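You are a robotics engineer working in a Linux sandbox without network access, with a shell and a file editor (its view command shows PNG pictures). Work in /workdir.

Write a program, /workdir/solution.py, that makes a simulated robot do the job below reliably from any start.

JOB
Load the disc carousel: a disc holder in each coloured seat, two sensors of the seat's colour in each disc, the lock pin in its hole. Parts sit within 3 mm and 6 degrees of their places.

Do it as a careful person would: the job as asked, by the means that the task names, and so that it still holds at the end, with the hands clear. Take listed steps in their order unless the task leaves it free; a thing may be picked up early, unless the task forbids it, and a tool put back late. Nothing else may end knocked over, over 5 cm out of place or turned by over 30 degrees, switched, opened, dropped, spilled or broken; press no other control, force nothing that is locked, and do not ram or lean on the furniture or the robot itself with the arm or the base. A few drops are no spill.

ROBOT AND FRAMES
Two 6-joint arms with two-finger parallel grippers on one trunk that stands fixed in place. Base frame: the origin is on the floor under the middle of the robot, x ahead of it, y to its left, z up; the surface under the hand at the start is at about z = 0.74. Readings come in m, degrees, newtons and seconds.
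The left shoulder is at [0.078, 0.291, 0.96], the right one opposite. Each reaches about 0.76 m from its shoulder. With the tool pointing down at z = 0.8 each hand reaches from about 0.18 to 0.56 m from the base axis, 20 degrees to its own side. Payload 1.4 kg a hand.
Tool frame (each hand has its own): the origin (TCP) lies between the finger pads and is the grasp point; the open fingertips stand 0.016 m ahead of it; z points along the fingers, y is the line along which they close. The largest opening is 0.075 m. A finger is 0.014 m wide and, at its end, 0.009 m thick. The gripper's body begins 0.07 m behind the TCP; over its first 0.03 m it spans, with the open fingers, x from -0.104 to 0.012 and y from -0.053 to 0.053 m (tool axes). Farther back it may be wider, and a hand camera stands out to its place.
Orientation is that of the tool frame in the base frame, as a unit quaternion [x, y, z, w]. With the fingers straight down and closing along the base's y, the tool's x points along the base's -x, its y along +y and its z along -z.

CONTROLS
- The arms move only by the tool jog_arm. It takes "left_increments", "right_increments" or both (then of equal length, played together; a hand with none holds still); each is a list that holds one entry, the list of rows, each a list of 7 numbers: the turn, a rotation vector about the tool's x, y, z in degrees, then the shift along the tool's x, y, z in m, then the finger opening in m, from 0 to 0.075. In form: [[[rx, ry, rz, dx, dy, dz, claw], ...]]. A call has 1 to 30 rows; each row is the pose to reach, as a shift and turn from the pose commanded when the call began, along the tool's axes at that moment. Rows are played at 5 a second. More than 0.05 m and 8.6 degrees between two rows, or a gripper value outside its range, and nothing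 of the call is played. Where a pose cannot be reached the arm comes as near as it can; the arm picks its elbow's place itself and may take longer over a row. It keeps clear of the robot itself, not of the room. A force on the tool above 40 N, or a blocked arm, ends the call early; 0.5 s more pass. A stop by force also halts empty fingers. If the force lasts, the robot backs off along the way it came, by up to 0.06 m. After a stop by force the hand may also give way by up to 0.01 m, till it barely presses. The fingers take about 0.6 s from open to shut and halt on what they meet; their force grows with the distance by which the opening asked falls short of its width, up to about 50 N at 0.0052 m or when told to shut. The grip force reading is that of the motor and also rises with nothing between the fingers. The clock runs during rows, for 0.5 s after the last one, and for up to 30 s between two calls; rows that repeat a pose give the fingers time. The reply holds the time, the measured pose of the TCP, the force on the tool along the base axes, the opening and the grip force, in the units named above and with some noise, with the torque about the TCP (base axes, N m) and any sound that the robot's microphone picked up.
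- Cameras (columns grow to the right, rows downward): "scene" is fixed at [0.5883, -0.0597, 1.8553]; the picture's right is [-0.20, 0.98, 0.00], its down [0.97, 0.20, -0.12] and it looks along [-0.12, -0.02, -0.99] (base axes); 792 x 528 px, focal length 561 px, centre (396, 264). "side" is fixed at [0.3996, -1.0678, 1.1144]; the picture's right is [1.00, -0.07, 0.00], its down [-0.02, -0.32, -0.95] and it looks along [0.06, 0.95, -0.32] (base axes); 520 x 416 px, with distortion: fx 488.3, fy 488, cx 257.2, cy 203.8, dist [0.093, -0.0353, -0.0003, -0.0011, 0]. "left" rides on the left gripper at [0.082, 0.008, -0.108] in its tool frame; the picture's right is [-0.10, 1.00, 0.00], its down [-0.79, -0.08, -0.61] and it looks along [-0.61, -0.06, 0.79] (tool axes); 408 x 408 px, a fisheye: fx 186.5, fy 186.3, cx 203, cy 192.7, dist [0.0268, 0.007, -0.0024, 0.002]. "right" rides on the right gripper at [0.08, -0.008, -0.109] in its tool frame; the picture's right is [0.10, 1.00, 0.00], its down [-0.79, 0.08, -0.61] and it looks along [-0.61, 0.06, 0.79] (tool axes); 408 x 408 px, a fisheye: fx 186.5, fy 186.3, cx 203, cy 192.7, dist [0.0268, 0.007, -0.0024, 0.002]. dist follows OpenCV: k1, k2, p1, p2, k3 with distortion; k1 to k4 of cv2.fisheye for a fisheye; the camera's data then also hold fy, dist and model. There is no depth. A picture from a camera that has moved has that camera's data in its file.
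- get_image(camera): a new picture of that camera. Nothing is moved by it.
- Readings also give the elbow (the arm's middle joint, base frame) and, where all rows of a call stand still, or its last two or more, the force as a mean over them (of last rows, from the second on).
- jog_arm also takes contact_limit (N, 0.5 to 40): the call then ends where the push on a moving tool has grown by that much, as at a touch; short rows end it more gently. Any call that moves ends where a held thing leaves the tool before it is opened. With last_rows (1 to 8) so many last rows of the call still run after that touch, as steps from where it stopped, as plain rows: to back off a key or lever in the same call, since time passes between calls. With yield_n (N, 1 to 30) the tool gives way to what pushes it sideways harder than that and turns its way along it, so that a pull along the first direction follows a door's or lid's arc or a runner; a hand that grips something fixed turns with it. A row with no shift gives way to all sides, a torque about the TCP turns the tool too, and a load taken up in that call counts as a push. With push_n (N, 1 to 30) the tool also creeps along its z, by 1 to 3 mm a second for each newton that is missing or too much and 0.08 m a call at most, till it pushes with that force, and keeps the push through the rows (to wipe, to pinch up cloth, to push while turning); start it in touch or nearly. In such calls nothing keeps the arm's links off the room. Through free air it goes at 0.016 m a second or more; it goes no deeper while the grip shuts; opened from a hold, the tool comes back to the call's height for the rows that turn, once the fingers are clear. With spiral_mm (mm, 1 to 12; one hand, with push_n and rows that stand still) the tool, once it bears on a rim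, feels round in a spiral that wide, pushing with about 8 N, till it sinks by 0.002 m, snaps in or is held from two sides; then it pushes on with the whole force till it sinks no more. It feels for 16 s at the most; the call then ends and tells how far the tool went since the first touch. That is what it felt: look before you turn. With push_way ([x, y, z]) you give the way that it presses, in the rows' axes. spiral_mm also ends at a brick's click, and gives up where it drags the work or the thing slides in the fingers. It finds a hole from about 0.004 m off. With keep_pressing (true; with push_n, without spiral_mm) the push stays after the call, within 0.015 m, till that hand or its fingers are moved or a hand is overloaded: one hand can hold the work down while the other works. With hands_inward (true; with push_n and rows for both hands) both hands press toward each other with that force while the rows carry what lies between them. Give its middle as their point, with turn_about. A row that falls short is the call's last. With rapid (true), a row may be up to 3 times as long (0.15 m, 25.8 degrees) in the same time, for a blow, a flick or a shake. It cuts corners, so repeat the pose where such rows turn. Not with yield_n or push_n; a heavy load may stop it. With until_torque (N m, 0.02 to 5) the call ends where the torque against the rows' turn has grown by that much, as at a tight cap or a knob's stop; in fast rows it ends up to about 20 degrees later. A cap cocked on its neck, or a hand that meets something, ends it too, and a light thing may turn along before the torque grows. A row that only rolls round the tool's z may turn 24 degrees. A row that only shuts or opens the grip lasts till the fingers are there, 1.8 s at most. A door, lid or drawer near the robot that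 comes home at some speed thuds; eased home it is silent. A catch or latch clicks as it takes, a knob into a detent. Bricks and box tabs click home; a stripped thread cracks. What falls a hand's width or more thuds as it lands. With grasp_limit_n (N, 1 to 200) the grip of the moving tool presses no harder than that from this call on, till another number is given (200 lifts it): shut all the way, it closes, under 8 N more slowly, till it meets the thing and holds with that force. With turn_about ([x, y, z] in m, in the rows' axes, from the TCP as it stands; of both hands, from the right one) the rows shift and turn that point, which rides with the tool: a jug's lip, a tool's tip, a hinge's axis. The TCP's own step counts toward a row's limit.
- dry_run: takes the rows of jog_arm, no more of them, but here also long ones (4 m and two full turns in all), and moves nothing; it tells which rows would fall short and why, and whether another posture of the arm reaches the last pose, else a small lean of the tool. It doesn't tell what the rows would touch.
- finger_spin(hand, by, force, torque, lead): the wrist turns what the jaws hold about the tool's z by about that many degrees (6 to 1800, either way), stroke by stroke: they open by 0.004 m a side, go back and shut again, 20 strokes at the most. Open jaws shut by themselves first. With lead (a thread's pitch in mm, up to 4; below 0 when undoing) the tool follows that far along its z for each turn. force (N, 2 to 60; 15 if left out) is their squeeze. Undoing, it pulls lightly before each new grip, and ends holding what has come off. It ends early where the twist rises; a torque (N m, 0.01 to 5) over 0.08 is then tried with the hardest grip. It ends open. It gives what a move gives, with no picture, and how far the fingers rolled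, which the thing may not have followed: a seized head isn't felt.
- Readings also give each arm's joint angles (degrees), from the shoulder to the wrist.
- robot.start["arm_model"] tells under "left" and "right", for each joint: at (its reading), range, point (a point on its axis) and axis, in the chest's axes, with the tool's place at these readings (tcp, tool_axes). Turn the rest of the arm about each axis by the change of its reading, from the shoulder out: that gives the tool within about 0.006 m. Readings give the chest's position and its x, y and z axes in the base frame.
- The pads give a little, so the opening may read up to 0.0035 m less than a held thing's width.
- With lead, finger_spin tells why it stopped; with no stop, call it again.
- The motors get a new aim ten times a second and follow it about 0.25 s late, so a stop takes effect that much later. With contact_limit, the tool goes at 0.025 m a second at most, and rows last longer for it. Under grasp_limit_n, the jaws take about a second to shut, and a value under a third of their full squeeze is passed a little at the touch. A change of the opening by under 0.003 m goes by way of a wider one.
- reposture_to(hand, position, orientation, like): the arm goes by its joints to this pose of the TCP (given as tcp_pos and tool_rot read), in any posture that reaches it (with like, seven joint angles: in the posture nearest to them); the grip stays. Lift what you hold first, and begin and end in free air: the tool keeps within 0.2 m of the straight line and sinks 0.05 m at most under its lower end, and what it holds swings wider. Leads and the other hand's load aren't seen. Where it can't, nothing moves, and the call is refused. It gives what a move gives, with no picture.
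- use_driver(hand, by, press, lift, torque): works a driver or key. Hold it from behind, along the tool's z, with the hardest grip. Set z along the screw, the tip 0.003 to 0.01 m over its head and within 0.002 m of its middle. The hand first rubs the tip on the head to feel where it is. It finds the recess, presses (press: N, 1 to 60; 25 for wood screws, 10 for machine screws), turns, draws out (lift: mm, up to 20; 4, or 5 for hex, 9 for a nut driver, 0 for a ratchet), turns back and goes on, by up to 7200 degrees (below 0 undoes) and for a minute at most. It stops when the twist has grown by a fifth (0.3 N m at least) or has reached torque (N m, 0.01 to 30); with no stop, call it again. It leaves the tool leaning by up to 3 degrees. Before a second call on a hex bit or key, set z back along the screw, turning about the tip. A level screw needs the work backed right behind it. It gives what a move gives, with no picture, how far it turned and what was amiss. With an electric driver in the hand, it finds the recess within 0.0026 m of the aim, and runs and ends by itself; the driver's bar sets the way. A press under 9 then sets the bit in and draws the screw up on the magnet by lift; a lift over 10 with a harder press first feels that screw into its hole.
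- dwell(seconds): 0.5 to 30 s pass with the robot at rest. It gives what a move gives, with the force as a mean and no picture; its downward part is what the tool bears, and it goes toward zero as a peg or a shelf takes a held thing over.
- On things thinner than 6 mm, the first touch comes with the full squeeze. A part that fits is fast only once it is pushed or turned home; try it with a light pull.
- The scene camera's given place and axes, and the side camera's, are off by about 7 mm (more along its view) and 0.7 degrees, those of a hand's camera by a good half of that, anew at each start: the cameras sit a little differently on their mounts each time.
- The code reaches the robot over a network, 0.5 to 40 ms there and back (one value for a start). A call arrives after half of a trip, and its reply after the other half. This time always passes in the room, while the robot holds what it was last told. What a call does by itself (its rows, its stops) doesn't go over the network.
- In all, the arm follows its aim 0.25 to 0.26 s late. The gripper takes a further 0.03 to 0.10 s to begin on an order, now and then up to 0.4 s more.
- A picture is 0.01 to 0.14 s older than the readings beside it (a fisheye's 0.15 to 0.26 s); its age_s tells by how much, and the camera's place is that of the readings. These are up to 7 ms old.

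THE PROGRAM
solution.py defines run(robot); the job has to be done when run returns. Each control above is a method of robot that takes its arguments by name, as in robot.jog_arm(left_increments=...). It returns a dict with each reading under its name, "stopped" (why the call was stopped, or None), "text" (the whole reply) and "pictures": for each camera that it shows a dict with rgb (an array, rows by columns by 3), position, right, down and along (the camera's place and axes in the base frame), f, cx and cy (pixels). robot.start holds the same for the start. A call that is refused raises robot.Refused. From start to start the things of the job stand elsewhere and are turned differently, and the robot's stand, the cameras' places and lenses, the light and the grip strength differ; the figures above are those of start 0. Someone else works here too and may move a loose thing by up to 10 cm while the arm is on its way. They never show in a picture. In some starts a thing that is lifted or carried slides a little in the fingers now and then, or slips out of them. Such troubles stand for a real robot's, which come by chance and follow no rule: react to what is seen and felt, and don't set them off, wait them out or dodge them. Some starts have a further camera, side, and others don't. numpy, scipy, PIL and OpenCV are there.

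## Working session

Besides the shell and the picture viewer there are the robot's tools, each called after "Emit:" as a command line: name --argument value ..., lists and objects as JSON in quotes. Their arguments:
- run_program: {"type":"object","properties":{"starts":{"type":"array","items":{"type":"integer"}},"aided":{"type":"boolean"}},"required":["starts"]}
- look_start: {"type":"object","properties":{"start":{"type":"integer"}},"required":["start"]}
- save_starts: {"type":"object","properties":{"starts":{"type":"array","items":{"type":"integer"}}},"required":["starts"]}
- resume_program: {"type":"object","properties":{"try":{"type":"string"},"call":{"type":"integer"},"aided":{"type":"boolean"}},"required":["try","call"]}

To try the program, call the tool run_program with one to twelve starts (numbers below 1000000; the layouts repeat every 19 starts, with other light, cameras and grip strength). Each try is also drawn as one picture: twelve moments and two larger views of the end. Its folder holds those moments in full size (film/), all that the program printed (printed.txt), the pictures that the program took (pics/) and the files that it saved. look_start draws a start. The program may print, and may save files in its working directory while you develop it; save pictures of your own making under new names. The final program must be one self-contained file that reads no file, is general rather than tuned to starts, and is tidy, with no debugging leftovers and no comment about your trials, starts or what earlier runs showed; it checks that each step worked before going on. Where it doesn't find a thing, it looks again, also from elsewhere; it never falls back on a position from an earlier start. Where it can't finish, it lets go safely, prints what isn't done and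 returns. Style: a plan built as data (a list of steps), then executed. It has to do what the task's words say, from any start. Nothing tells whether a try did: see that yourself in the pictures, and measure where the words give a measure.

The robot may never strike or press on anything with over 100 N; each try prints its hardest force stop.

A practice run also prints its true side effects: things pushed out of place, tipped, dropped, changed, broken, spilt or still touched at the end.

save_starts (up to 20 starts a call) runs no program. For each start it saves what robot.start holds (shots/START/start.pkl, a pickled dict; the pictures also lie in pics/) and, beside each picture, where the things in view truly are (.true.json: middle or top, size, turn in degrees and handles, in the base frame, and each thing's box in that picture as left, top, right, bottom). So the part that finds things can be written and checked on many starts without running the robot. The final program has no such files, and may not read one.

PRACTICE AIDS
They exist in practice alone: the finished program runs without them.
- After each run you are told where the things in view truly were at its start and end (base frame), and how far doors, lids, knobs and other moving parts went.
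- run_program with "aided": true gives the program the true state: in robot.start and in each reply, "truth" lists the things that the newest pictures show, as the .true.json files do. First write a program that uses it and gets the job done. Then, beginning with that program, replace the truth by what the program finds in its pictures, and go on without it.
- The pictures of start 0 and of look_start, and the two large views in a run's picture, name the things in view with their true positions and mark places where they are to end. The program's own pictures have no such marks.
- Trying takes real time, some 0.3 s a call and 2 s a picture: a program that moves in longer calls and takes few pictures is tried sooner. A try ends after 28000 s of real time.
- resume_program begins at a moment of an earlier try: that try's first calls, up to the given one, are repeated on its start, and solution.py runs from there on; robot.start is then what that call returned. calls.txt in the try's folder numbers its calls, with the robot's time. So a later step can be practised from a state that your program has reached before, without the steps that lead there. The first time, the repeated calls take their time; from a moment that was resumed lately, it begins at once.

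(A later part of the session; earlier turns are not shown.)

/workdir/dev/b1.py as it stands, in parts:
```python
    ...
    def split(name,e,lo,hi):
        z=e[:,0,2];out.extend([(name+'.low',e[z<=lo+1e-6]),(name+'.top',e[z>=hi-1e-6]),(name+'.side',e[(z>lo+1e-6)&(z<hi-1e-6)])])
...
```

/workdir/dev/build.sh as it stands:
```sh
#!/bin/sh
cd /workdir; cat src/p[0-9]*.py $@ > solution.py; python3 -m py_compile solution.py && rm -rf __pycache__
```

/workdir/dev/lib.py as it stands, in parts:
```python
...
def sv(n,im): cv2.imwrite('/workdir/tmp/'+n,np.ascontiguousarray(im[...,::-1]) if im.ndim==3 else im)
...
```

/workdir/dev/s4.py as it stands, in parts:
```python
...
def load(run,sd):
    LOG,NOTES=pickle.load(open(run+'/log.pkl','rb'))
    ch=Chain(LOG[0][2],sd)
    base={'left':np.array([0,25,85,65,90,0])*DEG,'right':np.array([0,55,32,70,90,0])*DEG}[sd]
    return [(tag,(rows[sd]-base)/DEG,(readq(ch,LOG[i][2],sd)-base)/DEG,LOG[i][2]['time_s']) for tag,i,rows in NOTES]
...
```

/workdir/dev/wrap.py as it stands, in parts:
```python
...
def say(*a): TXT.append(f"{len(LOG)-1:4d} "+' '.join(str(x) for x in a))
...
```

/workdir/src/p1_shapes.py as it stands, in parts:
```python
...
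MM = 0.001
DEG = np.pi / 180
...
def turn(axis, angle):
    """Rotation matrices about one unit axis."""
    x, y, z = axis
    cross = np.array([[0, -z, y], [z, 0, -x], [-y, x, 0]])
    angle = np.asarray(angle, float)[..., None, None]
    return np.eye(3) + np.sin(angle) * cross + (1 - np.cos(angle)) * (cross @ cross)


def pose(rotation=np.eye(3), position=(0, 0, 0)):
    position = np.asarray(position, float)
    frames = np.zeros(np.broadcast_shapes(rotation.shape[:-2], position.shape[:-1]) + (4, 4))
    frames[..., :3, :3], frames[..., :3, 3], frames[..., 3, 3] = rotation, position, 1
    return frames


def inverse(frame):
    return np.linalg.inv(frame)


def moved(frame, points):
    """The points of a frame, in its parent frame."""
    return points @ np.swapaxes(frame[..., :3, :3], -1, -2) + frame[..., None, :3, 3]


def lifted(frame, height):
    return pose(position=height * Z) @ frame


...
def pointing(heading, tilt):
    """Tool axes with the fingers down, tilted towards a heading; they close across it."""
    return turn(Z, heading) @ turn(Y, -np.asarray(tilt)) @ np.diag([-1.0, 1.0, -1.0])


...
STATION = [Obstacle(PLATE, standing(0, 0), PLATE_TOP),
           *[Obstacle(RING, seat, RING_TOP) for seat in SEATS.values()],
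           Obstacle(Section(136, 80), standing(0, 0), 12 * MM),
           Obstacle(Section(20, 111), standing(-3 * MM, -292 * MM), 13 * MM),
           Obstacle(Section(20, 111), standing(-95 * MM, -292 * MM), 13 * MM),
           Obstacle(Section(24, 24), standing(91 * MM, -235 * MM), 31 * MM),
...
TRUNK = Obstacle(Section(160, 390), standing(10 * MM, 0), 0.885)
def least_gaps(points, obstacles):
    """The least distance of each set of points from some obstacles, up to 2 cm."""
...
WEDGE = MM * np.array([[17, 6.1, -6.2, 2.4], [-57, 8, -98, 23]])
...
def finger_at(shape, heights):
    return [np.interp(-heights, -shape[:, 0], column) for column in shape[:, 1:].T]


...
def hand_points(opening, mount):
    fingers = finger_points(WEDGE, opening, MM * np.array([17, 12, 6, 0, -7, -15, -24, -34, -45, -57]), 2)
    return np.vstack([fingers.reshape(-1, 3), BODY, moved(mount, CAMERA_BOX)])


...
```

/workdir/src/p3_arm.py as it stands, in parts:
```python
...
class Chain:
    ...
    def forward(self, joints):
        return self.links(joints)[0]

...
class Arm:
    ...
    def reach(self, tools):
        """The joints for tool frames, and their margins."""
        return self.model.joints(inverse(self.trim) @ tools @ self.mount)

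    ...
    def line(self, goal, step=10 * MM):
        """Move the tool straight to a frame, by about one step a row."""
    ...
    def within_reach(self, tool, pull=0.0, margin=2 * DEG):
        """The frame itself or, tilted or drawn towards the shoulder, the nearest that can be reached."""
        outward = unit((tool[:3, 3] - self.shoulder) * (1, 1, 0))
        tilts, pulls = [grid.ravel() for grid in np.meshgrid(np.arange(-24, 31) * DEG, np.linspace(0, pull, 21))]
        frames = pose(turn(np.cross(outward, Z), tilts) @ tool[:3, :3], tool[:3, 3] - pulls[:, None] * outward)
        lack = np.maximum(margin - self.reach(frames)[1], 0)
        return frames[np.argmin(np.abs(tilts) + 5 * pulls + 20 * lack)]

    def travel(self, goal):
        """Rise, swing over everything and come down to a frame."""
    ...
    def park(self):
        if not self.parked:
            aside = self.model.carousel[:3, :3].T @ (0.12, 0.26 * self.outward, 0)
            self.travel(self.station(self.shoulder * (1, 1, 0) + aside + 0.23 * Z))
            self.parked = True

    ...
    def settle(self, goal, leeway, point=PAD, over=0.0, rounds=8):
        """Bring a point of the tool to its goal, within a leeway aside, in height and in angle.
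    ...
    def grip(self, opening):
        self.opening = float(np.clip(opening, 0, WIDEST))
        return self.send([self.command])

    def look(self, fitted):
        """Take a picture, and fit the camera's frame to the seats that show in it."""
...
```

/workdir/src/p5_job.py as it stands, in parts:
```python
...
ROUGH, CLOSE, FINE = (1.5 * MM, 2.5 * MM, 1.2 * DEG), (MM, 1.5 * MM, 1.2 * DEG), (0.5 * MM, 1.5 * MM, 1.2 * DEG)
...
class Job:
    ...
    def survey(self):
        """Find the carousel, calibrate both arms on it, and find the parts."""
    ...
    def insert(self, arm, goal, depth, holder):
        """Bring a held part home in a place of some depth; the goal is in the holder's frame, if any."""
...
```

Emit:
run_program --starts '[2,12]'

```text
start 2: the program ran to its end; ended at 414 s after 343 calls; force stops 0; side effects: none; picture: runs/025_start2/film.png
truly, at the start (base frame, m): disc holder middle [0.608, 0.067, 0.75], turned -32.0 degrees; green-top sensor middle [0.302, -0.5, 0.758], turned -155.0 degrees; green-top sensor middle [0.278, -0.297, 0.758], turned 38.0 degrees; disc holder middle [0.435, 0.401, 0.75], turned -157.0 degrees; blue-top sensor middle [0.594, -0.292, 0.758], turned -134.0 degrees; blue-top sensor middle [0.468, -0.499, 0.758], turned -170.0 degrees; disc holder middle [0.354, 0.228, 0.75], turned 6.0 degrees; purple-top sensor middle [0.484, -0.313, 0.758], turned 120.0 degrees; purple-top sensor middle [0.503, -0.379, 0.758], turned -176.0 degrees; disc holder middle [0.605, 0.205, 0.75], turned 164.0 degrees; red-top sensor middle [0.522, -0.177, 0.758], turned 143.0 degrees; red-top sensor middle [0.289, -0.444, 0.758], turned 108.0 degrees; disc holder middle [0.473, 0.179, 0.75], turned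 102.0 degrees; yellow-top sensor middle [0.619, -0.084, 0.758], turned 163.0 degrees; yellow-top sensor middle [0.273, -0.18, 0.758], turned -57.0 degrees; lock pin middle [0.297, -0.133, 0.763], turned 135.0 degrees
truly, at the end (base frame, m): disc holder middle [0.608, 0.067, 0.75], turned -32.0 degrees; green-top sensor middle [0.302, -0.5, 0.758], turned -155.0 degrees; green-top sensor middle [0.278, -0.297, 0.758], turned 38.0 degrees; disc holder middle [0.435, 0.401, 0.75], turned -157.0 degrees; blue-top sensor middle [0.594, -0.292, 0.758], turned -134.0 degrees; blue-top sensor middle [0.468, -0.499, 0.758], turned -170.0 degrees; disc holder middle [0.354, 0.228, 0.75], turned 6.0 degrees; purple-top sensor middle [0.484, -0.313, 0.758], turned 120.0 degrees; purple-top sensor middle [0.503, -0.379, 0.758], turned -176.0 degrees; disc holder middle [0.605, 0.205, 0.75], turned 164.0 degrees; red-top sensor middle [0.522, -0.177, 0.758], turned 143.0 degrees; red-top sensor middle [0.289, -0.444, 0.758], turned 108.0 degrees; disc holder middle [0.476, 0.184, 0.75], turned 97.0 degrees; yellow-top sensor middle [0.619, -0.084, 0.758], turned 163.0 degrees; yellow-top sensor middle [0.273, -0.18, 0.758], turned -57.0 degrees; lock pin middle [0.297, -0.133, 0.763], turned 135.0 degrees
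Traceback (most recent call last):
  File "solution.py", line 1960, in _run
    arm.travel(T(0.04));job.look(arm);arm.line(T(0.015));arm.line(T(-0.004),4*MM);v=job.look(arm)
                                      ~~~~~~~~^^^^^^^^^^
  File "solution.py", line 1850, in <lambda>
    setattr(cls,name,lambda s,*a,**k:f(old,s,*a,**k))
                                     ~^^^^^^^^^^^^^^
  File "solution.py", line 1889, in _
    r=old(s,goal,*a,**kw);say('  line z',mm(goal[2:3,3]),'miss',mm(s.miss(goal)),'F',r[s.side+'_contact_force']);return r
  File "solution.py", line 1024, in line
    raise Trouble(f"the {self.side} arm can't reach")
<run_path>.Trouble: the left arm can't reach

real 463 in calls 448 calls 344

start 12: the program ran to its end; ended at 418 s after 348 calls; force stops 0; side effects: none; picture: runs/025_start12/film.png
truly, at the start (base frame, m): disc holder middle [0.37, 0.165, 0.75], turned 27.0 degrees; green-top sensor middle [0.566, -0.393, 0.758], turned -25.0 degrees; green-top sensor middle [0.342, -0.348, 0.758], turned -90.0 degrees; disc holder middle [0.432, 0.288, 0.75], turned -117.0 degrees; blue-top sensor middle [0.604, -0.341, 0.758], turned -171.0 degrees; blue-top sensor middle [0.363, -0.464, 0.758], turned -138.0 degrees; disc holder middle [0.516, 0.185, 0.75], turned 74.0 degrees; purple-top sensor middle [0.633, -0.064, 0.758], turned -130.0 degrees; purple-top sensor middle [0.322, -0.275, 0.758], turned 25.0 degrees; disc holder middle [0.621, 0.323, 0.75], turned 159.0 degrees; red-top sensor middle [0.313, 0.02, 0.758], turned 171.0 degrees; red-top sensor middle [0.501, -0.186, 0.758], turned 47.0 degrees; disc holder middle [0.61, 0.111, 0.75], turned -88.0 degrees; yellow-top sensor middle [0.653, -0.251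, 0.758], turned -122.0 degrees; yellow-top sensor middle [0.339, -0.156, 0.758], turned 61.0 degrees; lock pin middle [0.488, -0.474, 0.763], turned 96.0 degrees
truly, at the end (base frame, m): disc holder middle [0.37, 0.165, 0.75], turned 27.0 degrees; green-top sensor middle [0.566, -0.393, 0.758], turned -25.0 degrees; green-top sensor middle [0.342, -0.348, 0.758], turned -90.0 degrees; disc holder middle [0.432, 0.288, 0.75], turned -117.0 degrees; blue-top sensor middle [0.604, -0.341, 0.758], turned -171.0 degrees; blue-top sensor middle [0.363, -0.464, 0.758], turned -138.0 degrees; disc holder middle [0.519, 0.193, 0.75], turned 70.0 degrees; purple-top sensor middle [0.633, -0.064, 0.758], turned -130.0 degrees; purple-top sensor middle [0.322, -0.275, 0.758], turned 25.0 degrees; disc holder middle [0.621, 0.323, 0.75], turned 159.0 degrees; red-top sensor middle [0.313, 0.02, 0.758], turned 171.0 degrees; red-top sensor middle [0.501, -0.186, 0.758], turned 47.0 degrees; disc holder middle [0.61, 0.111, 0.75], turned -88.0 degrees; yellow-top sensor middle [0.653, -0.251, 0.758], turned -122.0 degrees; yellow-top sensor middle [0.339, -0.156, 0.758], turned 61.0 degrees; lock pin middle [0.488, -0.474, 0.763], turned 96.0 degrees
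Traceback (most recent call last):
  File "solution.py", line 1960, in _run
    arm.travel(T(0.04));job.look(arm);arm.line(T(0.015));arm.line(T(-0.004),4*MM);v=job.look(arm)
                                      ~~~~~~~~^^^^^^^^^^
  File "solution.py", line 1850, in <lambda>
    setattr(cls,name,lambda s,*a,**k:f(old,s,*a,**k))
                                     ~^^^^^^^^^^^^^^
  File "solution.py", line 1889, in _
    r=old(s,goal,*a,**kw);say('  line z',mm(goal[2:3,3]),'miss',mm(s.miss(goal)),'F',r[s.side+'_contact_force']);return r
  File "solution.py", line 1024, in line
    raise Trouble(f"the {self.side} arm can't reach")
<run_path>.Trouble: the left arm can't reach

real 464 in calls 450 calls 349
```

```bash
cd /workdir; export OMP_NUM_THREADS=1 OPENBLAS_NUM_THREADS=1; cat > /tmp/p.py <<'E'
import sys;sys.path.insert(0,'/workdir/dev')
from lib import *
ang=np.arange(1440)*0.25*DEG
def radial(T,w):
    rr=np.arange(120,165,0.25)*MM
    P=np.stack([rr[:,None]*np.cos(ang),rr[:,None]*np.sin(ang),0*rr[:,None]*ang+0.0455],-1)
    x,y,z=np.moveaxis((P-T[:3,3])@T[:3,:3],-1,0)
    y=np.abs(y)-w/2;near,far,th=finger_at(WEDGE,z.ravel());near,far,th=[a.reshape(z.shape) for a in(near,far,th)]
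    ins=(x<near)&(x>far)&(y>0)&(y<th)&(z<0.017)&(z>-0.057)
    if ins.any():
        a,b=np.argwhere(ins)[0]
        return float(round(rr[a]*1000-136.5,1)),np.round([x[a,b]*1000,y[a,b]*1000,z[a,b]*1000],1)
for s in (2,12):
    L,N=pickle.load(open(f'/workdir/runs/025_start{s}/log.pkl','rb'));looks={i-1:d for k,i,sd,d in N if k=='look'}
    last=0
    for l in open(f'/workdir/runs/025_start{s}/log.txt'):
        if 'PROBE' in l:
            i=int(l.split()[0]);d=looks[i];T=d['frame']@inverse(d['mount']);last=i
            print(s,l.split()[2:4],round(T[2,3]*1000,1),'w',round(d['width']*1000,1),radial(T,d['width']),L[i-1][2]['left_contact_force'])
    for i,d in looks.items():
        if i>last:
            T=d['frame']@inverse(d['mount']);w=d['width']
            if T[2,3]<0.08: print('top',np.round([np.arcsin(-T[2,0])/DEG,np.arcsin(T[2,1])/DEG]),(moved(T,np.array([[x,y*w/2,0.017] for x in(0.006,-0.006) for y in(1,-1)]))[:,2]*1000).round(1))
E
python3 /tmp/p.py
```

```text
2 ['0', '0.0605'] 58.3 w 20.3 (-0.2, array([ 6.2,  2.5, 12.6])) [2.5, -0.6, 0.2]
2 ['0', '0.058'] 56.1 w 20.3 (-0.2, array([ 6.2,  2.9, 10.2])) [0.7, -0.2, -0.2]
2 ['0', '0.054'] 51.4 w 20.3 (0.5, array([6.4, 2.6, 5.5])) [-1.6, 0.6, 0.1]
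2 ['0', '0.048'] 46.5 w 20.3 (0.5, array([6.5, 0.9, 0.7])) [0.5, 0.1, -0.9]
2 ['0', '0.042'] 40.7 w 20.3 (0.0, array([ 6.7,  0.3, -4.9])) [0.5, 0.4, 0.3]
2 ['-30', '0.0605'] 58.5 w 20.3 (1.5, array([ 5.9,  3.5, 12.8])) [-1.3, 0.5, 0.1]
2 ['-30', '0.058'] 55.4 w 20.3 (0.8, array([6.2, 4. , 9.7])) [1.0, 0.4, 0.2]
2 ['-30', '0.054'] 52.3 w 20.2 (2.8, array([5.9, 5.3, 6.3])) [1.7, 0.2, 0.6]
2 ['-30', '0.048'] 45.9 w 20.2 (1.5, array([ 6.5,  7.1, -0. ])) [1.1, -0.7, 1.2]
2 ['-30', '0.042'] 41.4 w 20.4 (1.0, array([ 6.6,  8. , -4.5])) [-1.6, 0.8, -0.1]
2 ['-60', '0.0605'] 59.7 w 20.3 (3.8, array([ 5.8,  3.2, 13.9])) [0.7, 0.6, -0.3]
2 ['-60', '0.058'] 56.7 w 20.4 (3.0, array([ 5.9,  3.9, 10.9])) [2.5, -0.9, -0.3]
2 ['-60', '0.054'] 52.4 w 20.3 (3.5, array([6.3, 5.4, 6.3])) [1.9, -0.5, 0.3]
2 ['-60', '0.048'] 46.7 w 20.1 (2.2, array([6.5, 6.9, 0.9])) [1.6, 0.0, 0.9]
2 ['-60', '0.042'] 41.6 w 20.2 (1.2, array([ 6.1,  8.2, -4.2])) [-1.0, 1.2, -0.2]
2 ['-90', '0.0605'] 59.3 w 20.1 (5.0, array([-8.6,  3.4, 13.5])) [1.1, -0.7, 0.2]
2 ['-90', '0.058'] 56.0 w 20.3 (4.0, array([-7.7,  4.3, 10.2])) [0.1, 0.1, 0.1]
2 ['-90', '0.054'] 52.9 w 20.0 (4.2, array([-6.6,  5.1,  7.2])) [1.6, -0.2, 0.5]
2 ['-90', '0.048'] 48.2 w 20.3 (2.8, array([-2.3,  6.4,  2.5])) [1.9, -0.9, 0.5]
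2 ['-90', '0.042'] 40.3 w 20.2 (0.8, array([-8.2,  8.6, -5.4])) [-0.1, 0.7, 0.4]
2 ['-120', '0.0605'] 60.1 w 20.1 (8.5, array([-9.9,  3. , 14. ])) [2.3, -0.8, 0.3]
2 ['-120', '0.058'] 60.3 w 20.1 (8.5, array([-9.6,  3.1, 14.2])) [3.0, -1.3, 0.0]
2 ['-120', '0.054'] 54.1 w 20.2 (10.5, array([-17.7,   4.8,   7.7])) [-0.9, 1.1, 1.2]
2 ['-120', '0.048'] 48.1 w 20.3 (5.8, array([-25.3,   6.6,   1.5])) [0.9, -1.1, -0.1]
2 ['-120', '0.042'] 43.0 w 20.0 (9.5, array([-31.9,   8.1,  -3.9])) [-1.0, 1.1, 0.3]
2 ['-150', '0.0605'] 59.7 w 20.0 (4.5, array([-9.7,  2.7, 14.1])) [1.1, 0.0, 0.0]
2 ['-150', '0.058'] 57.4 w 20.0 (3.0, array([-12.8,   3.4,  11.7])) [-1.1, 0.8, 0.2]
2 ['-150', '0.054'] 54.6 w 20.0 (0.8, array([-16.5,   4.5,   8.7])) [0.9, -0.7, 0.1]
2 ['-150', '0.048'] 48.8 w 20.2 (7.3, array([-25.2,   6.1,   1.6])) [0.5, -0.5, -0.1]
2 ['-150', '0.042'] 41.5 w 20.2 (3.8, array([-33.7,   7.9,  -5.2])) [-1.4, 0.7, -0.3]
2 ['-180', '0.0605'] 60.3 w 20.2 (-2.8, array([-9.3,  2.5, 14.4])) [-1.1, 1.5, 0.0]
2 ['-180', '0.058'] 59.9 w 20.2 (-3.0, array([-9.6,  1.1, 14.2])) [3.6, -3.1, 0.2]
2 ['-180', '0.054'] 60.4 w 20.5 (-1.5, array([-9.3,  0.1, 14.5])) [-1.2, 1.4, -0.6]
2 ['-180', '0.048'] 60.5 w 20.4 (2.2, array([-9.3,  0.2, 14.4])) [2.3, -0.8, -0.4]
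2 ['-180', '0.042'] 41.7 w 20.3 (9.0, array([-33.9,   2.8,  -5.3])) [1.5, -0.1, 0.5]
top [ 0. -0.] [48.5 48.5 48.6 48.6]
top [  0. -20.] [51.4 58.3 51.4 58.4]
top [ 0. 20.] [58.2 51.3 58.2 51.3]
top [20. -0.] [48.6 48.7 52.7 52.8]
top [-7. -1.] [59.3 59.5 57.8 58. ]
12 ['0', '0.0605'] 58.2 w 20.4 (-0.5, array([ 6.2,  0.1, 12.7])) [4.5, -1.0, -0.2]
12 ['0', '0.058'] 55.8 w 20.4 (-0.5, array([ 6.2,  0.6, 10.1])) [-0.6, 0.3, 0.6]
12 ['0', '0.054'] 51.9 w 20.4 (0.5, array([6.4, 2.8, 6.1])) [-1.7, -0.2, 0.6]
12 ['0', '0.048'] 44.8 w 20.4 (0.2, array([ 6.5,  2.7, -1. ])) [-0.3, 0.3, -0.3]
12 ['0', '0.042'] 39.8 w 20.4 (0.0, array([ 6.7,  0.2, -5.8])) [-0.7, 1.0, 0.0]
12 ['0', '0.034'] 31.7 w 20.4 (-0.2, array([  6.9,   1.2, -14.1])) [-1.0, -0.2, -1.0]
12 ['-30', '0.0605'] 58.9 w 20.4 (1.2, array([ 6.1,  3.4, 13.1])) [-0.1, 0.3, 0.4]
12 ['-30', '0.058'] 56.5 w 19.9 (1.0, array([ 6.1,  4.1, 10.8])) [0.0, 0.0, 0.7]
12 ['-30', '0.054'] 52.0 w 20.1 (2.8, array([6. , 5.4, 6.2])) [0.8, 0.8, 0.9]
12 ['-30', '0.048'] 46.4 w 20.2 (1.8, array([6.3, 7. , 0.6])) [0.2, 0.4, -0.6]
12 ['-30', '0.042'] 40.6 w 20.2 (1.0, array([ 6.5,  8.1, -5.2])) [-0.9, 1.1, 0.3]
12 ['-60', '0.0605'] 60.2 w 20.3 (3.8, array([ 5.9,  3. , 14.4])) [2.7, -0.5, 1.2]
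12 ['-60', '0.058'] 56.5 w 20.0 (3.0, array([ 6.1,  4. , 10.8])) [3.0, -0.3, -0.4]
12 ['-60', '0.054'] 54.0 w 19.9 (2.5, array([5.8, 4.8, 8.2])) [-1.3, 1.7, -0.7]
12 ['-60', '0.048'] 45.3 w 20.1 (2.0, array([ 6.5,  7.1, -0.6])) [-3.1, 1.4, -0.2]
12 ['-60', '0.042'] 40.3 w 20.0 (0.8, array([ 6.3,  8.7, -5.6])) [-2.6, 1.5, 0.1]
12 ['-90', '0.0605'] 59.1 w 20.1 (4.8, array([-1.8,  3.4, 13.4])) [-1.3, 0.7, -0.1]
12 ['-90', '0.058'] 56.6 w 20.1 (4.2, array([-8.6,  4.1, 10.8])) [3.8, -0.8, 0.6]
12 ['-90', '0.054'] 53.2 w 20.2 (4.0, array([-1.6,  5.1,  7.4])) [4.8, -1.6, 0.4]
12 ['-90', '0.048'] 47.0 w 20.3 (2.5, array([-6.9,  6.8,  1.1])) [0.9, -1.6, 0.5]
12 ['-90', '0.042'] 41.8 w 20.3 (1.0, array([-5.8,  8.2, -4.1])) [-7.8, 3.0, -0.4]
12 ['-120', '0.0605'] 60.7 w 20.2 (3.2, array([-8.5,  3. , 14.8])) [-3.8, 1.4, 0.4]
12 ['-120', '0.058'] 59.4 w 20.0 (7.8, array([-10.9,   3.3,  13.1])) [-4.3, 1.2, -0.5]
12 ['-120', '0.054'] 54.3 w 20.0 (3.8, array([-16.8,   4.6,   8.4])) [4.7, -1.6, 0.8]
12 ['-120', '0.048'] 48.9 w 20.2 (6.3, array([-24.1,   6.3,   2.5])) [0.6, -0.3, 0.1]
12 ['-120', '0.042'] 42.1 w 20.2 (8.5, array([-32.5,   8.3,  -4.4])) [0.9, 0.2, 0.4]
12 ['-150', '0.0605'] 59.5 w 20.2 (5.8, array([-10. ,   2.7,  13.8])) [-2.7, 1.7, -0.9]
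12 ['-150', '0.058'] 56.0 w 20.2 (1.8, array([-14.3,   3.7,  10.3])) [-0.9, 0.0, -0.5]
12 ['-150', '0.054'] 54.6 w 20.2 (0.5, array([-16.1,   4.2,   8.9])) [-1.8, 0.4, 0.4]
12 ['-150', '0.048'] 48.3 w 20.2 (6.8, array([-25.3,   6.5,   1.5])) [-2.8, 0.9, 0.6]
12 ['-150', '0.042'] 41.1 w 20.1 (4.0, array([-33.8,   8.3,  -5.4])) [2.5, -0.9, 0.1]
12 ['-180', '0.0605'] 60.4 w 20.1 (-2.5, array([-9.2,  2.7, 14.6])) [-0.3, -0.2, -0.2]
12 ['-180', '0.058'] 60.0 w 20.1 (-3.0, array([-9.7,  2.1, 14.2])) [-1.7, 0.5, -0.2]
12 ['-180', '0.054'] 60.0 w 20.1 (-3.0, array([-9.3,  0.5, 14.3])) [0.1, 0.3, 0.0]
12 ['-180', '0.048'] 60.3 w 20.1 (0.8, array([-9.6,  0. , 14.2])) [0.6, -0.4, 0.6]
12 ['-180', '0.042'] 41.6 w 20.1 (9.0, array([-33.6,   0.4,  -5.1])) [-1.9, 0.7, 0.4]
top [0. 0.] [48.4 48.3 48.4 48.4]
top [  0. -20.] [51.5 58.4 51.5 58.4]
top [ 0. 20.] [58.2 51.4 58.3 51.4]
top [20. -0.] [48.5 48.5 52.6 52.6]
top [-4.  0.] [49.6 49.5 48.8 48.6]
```

```bash
cd /workdir; cat > /tmp/e.py <<'E'
def _run(robot):
    job=Job(robot);job.survey()
    out=[]
    def wedge(op):
        z=np.arange(19,-58,-2.)*MM;far=np.interp(-z,[-0.0195,-0.008,0.057],[-0.007,-0.032,-0.1]);th=np.interp(-z,[-0.0195,0.005,0.057],[0.009,0.009,0.024])
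        x=0.007+(far-0.007)[:,None]*np.linspace(0,1,12)
        f=np.concatenate([np.stack(np.broadcast_arrays(x,y,z[:,None]),-1) for y in (op/2,op/2+th[:,None])],1).reshape(-1,3)
        return np.vstack([f,f*(1,-1,1)])
    W=wedge(0.02)
    sets=[(180,0,0,np.arange(60,21,-2.5)),(180,-12,0,np.arange(44,23,-3)),(180,-22,0,np.arange(44,27,-3)),(90,0,0,np.arange(42,21,-2.5)),(90,0,1,np.arange(45,24,-3)),(90,0,2,np.arange(45,26,-3))]
    for mode,tilt,roll,zs in sets:
        best=None
        for arm in job.arms:
          for sg in ((1,-1) if mode==90 else (1,)):
            for th in np.r_[np.arange(60,125,8),-np.arange(60,125,8),np.arange(125,240,10)]*DEG:
                r=np.array([np.cos(th),np.sin(th),0]);t=np.cross(Z,r)
                A=turn(t,-roll*22*DEG)@pointing(th+sg*mode*DEG,tilt*DEG);fr=[]
                for z in zs[[0,-1]]*MM:
                    gs=np.arange(-0.01,0.12,0.002);F=pose(A,r*(0.1365+gs[:,None])+z*Z+(A[:,0]*0.015 if mode==90 else 0))
                    off=np.flatnonzero(least_gaps(moved(F,W),STATION[:1])<0).max(initial=0);fr+=[F[off],pose(position=0.022*r)@F[off]]
                fr=np.array(fr);sc=min(arm.reach(fr)[1].min()/DEG,1000*least_gaps(moved(fr,np.vstack([W,hand_points(0.02,arm.mount)])),[p.obstacle for p in job.parts]+STATION[6:]).min(),1000*least_gaps(moved(arm.chain.forward(arm.reach(fr)[0]),hand_points(0.02,arm.mount)),[TRUNK]).min())
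                if best is None or sc>best[0]: best=(sc,arm,th,A,r)
        sc,arm,th,A,r=best;say('SET',mode,tilt,roll,sc,arm.side,th/DEG)
        if sc<2: continue
        job.park(but=arm);arm.grip(0.02);first=True
        try:
          for z in zs*MM:
            gs=np.arange(-0.01,0.12,0.001);F=pose(A,r*(0.1365+gs[:,None])+z*Z+(A[:,0]*0.015 if mode==90 else 0))
            T=F[np.flatnonzero(least_gaps(moved(F,W),STATION[:1])<0).max(initial=0)]
            a,b=pose(position=0.016*r)@T,pose(position=-0.012*r)@T
            if first: arm.travel(arm.within_reach(lifted(a,0.04)));job.look(arm);first=False
            arm.line(a);arm.settle(a,ROUGH,rounds=3);arm.line(b,4*MM);v=job.look(arm)
            out.append((mode,tilt,roll,z,arm.side,arm.tool,arm.width,v.located,b));pickle.dump(out,open('probe.pkl','wb'))
            arm.line(a)
          arm.line(arm.within_reach(lifted(arm.tool,0.04)))
        except Trouble as t: say('T',t)
E
sh dev/build.sh dev/wrap.py /tmp/e.py; cp /tmp/e.py dev/probe_finger.py
```

```text
(no output)
```

Emit:
run_program --starts '[0,12]'

```text
start 0: the program ran to its end; ended at 497 s after 396 calls; force stops 0; side effects: none; picture: runs/026_start0/film.png
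truly, at the start (base frame, m): disc holder middle [0.4, 0.18, 0.75], turned 104.0 degrees; green-top sensor middle [0.673, -0.194, 0.758], turned -121.0 degrees; green-top sensor middle [0.59, -0.457, 0.758], turned 131.0 degrees; disc holder middle [0.365, 0.068, 0.75], turned -58.0 degrees; blue-top sensor middle [0.652, -0.051, 0.758], turned 102.0 degrees; blue-top sensor middle [0.325, -0.481, 0.758], turned 67.0 degrees; disc holder middle [0.447, 0.285, 0.75], turned -76.0 degrees; purple-top sensor middle [0.431, -0.261, 0.758], turned -131.0 degrees; purple-top sensor middle [0.437, -0.589, 0.758], turned -29.0 degrees; disc holder middle [0.635, 0.056, 0.75], turned 93.0 degrees; red-top sensor middle [0.354, -0.26, 0.758], turned -22.0 degrees; red-top sensor middle [0.335, -0.546, 0.758], turned 58.0 degrees; disc holder middle [0.482, 0.073, 0.75], turned 17.0 degrees; yellow-top sensor middle [0.486, -0.598, 0.758], turned -72.0 degrees; yellow-top sensor middle [0.324, -0.363, 0.758], turned 8.0 degrees; lock pin middle [0.672, -0.33, 0.763], turned -100.0 degrees
truly, at the end (base frame, m): disc holder middle [0.4, 0.18, 0.75], turned 104.0 degrees; green-top sensor middle [0.673, -0.194, 0.758], turned -121.0 degrees; green-top sensor middle [0.59, -0.457, 0.758], turned 131.0 degrees; disc holder middle [0.365, 0.068, 0.75], turned -58.0 degrees; blue-top sensor middle [0.652, -0.051, 0.758], turned 102.0 degrees; blue-top sensor middle [0.325, -0.481, 0.758], turned 67.0 degrees; disc holder middle [0.447, 0.285, 0.75], turned -76.0 degrees; purple-top sensor middle [0.431, -0.261, 0.758], turned -131.0 degrees; purple-top sensor middle [0.437, -0.589, 0.758], turned -29.0 degrees; disc holder middle [0.635, 0.056, 0.75], turned 93.0 degrees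; red-top sensor middle [0.354, -0.26, 0.758], turned -22.0 degrees; red-top sensor middle [0.335, -0.546, 0.758], turned 58.0 degrees; disc holder middle [0.482, 0.073, 0.75], turned 17.0 degrees; yellow-top sensor middle [0.486, -0.598, 0.758], turned -72.0 degrees; yellow-top sensor middle [0.324, -0.363, 0.758], turned 8.0 degrees; lock pin middle [0.672, -0.33, 0.763], turned -100.0 degrees
real 574 in calls 529 calls 397

start 12: the program ran to its end; ended at 432 s after 333 calls; force stops 0; side effects: none; picture: runs/026_start12/film.png
truly, at the start (base frame, m): disc holder middle [0.37, 0.165, 0.75], turned 27.0 degrees; green-top sensor middle [0.566, -0.393, 0.758], turned -25.0 degrees; green-top sensor middle [0.342, -0.348, 0.758], turned -90.0 degrees; disc holder middle [0.432, 0.288, 0.75], turned -117.0 degrees; blue-top sensor middle [0.604, -0.341, 0.758], turned -171.0 degrees; blue-top sensor middle [0.363, -0.464, 0.758], turned -138.0 degrees; disc holder middle [0.516, 0.185, 0.75], turned 74.0 degrees; purple-top sensor middle [0.633, -0.064, 0.758], turned -130.0 degrees; purple-top sensor middle [0.322, -0.275, 0.758], turned 25.0 degrees; disc holder middle [0.621, 0.323, 0.75], turned 159.0 degrees; red-top sensor middle [0.313, 0.02, 0.758], turned 171.0 degrees; red-top sensor middle [0.501, -0.186, 0.758], turned 47.0 degrees; disc holder middle [0.61, 0.111, 0.75], turned -88.0 degrees; yellow-top sensor middle [0.653, -0.251, 0.758], turned -122.0 degrees; yellow-top sensor middle [0.339, -0.156, 0.758], turned 61.0 degrees; lock pin middle [0.488, -0.474, 0.763], turned 96.0 degrees
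truly, at the end (base frame, m): disc holder middle [0.37, 0.165, 0.75], turned 27.0 degrees; green-top sensor middle [0.566, -0.393, 0.758], turned -25.0 degrees; green-top sensor middle [0.342, -0.348, 0.758], turned -90.0 degrees; disc holder middle [0.432, 0.288, 0.75], turned -117.0 degrees; blue-top sensor middle [0.604, -0.341, 0.758], turned -171.0 degrees; blue-top sensor middle [0.363, -0.464, 0.758], turned -138.0 degrees; disc holder middle [0.516, 0.185, 0.75], turned 74.0 degrees; purple-top sensor middle [0.633, -0.064, 0.758], turned -130.0 degrees; purple-top sensor middle [0.322, -0.275, 0.758], turned 25.0 degrees; disc holder middle [0.621, 0.323, 0.75], turned 159.0 degrees; red-top sensor middle [0.313, 0.02, 0.758], turned 171.0 degrees; red-top sensor middle [0.501, -0.186, 0.758], turned 47.0 degrees; disc holder middle [0.61, 0.111, 0.75], turned -88.0 degrees; yellow-top sensor middle [0.653, -0.251, 0.758], turned -122.0 degrees; yellow-top sensor middle [0.339, -0.156, 0.758], turned 61.0 degrees; lock pin middle [0.488, -0.474, 0.763], turned 96.0 degrees
real 498 in calls 453 calls 334
```

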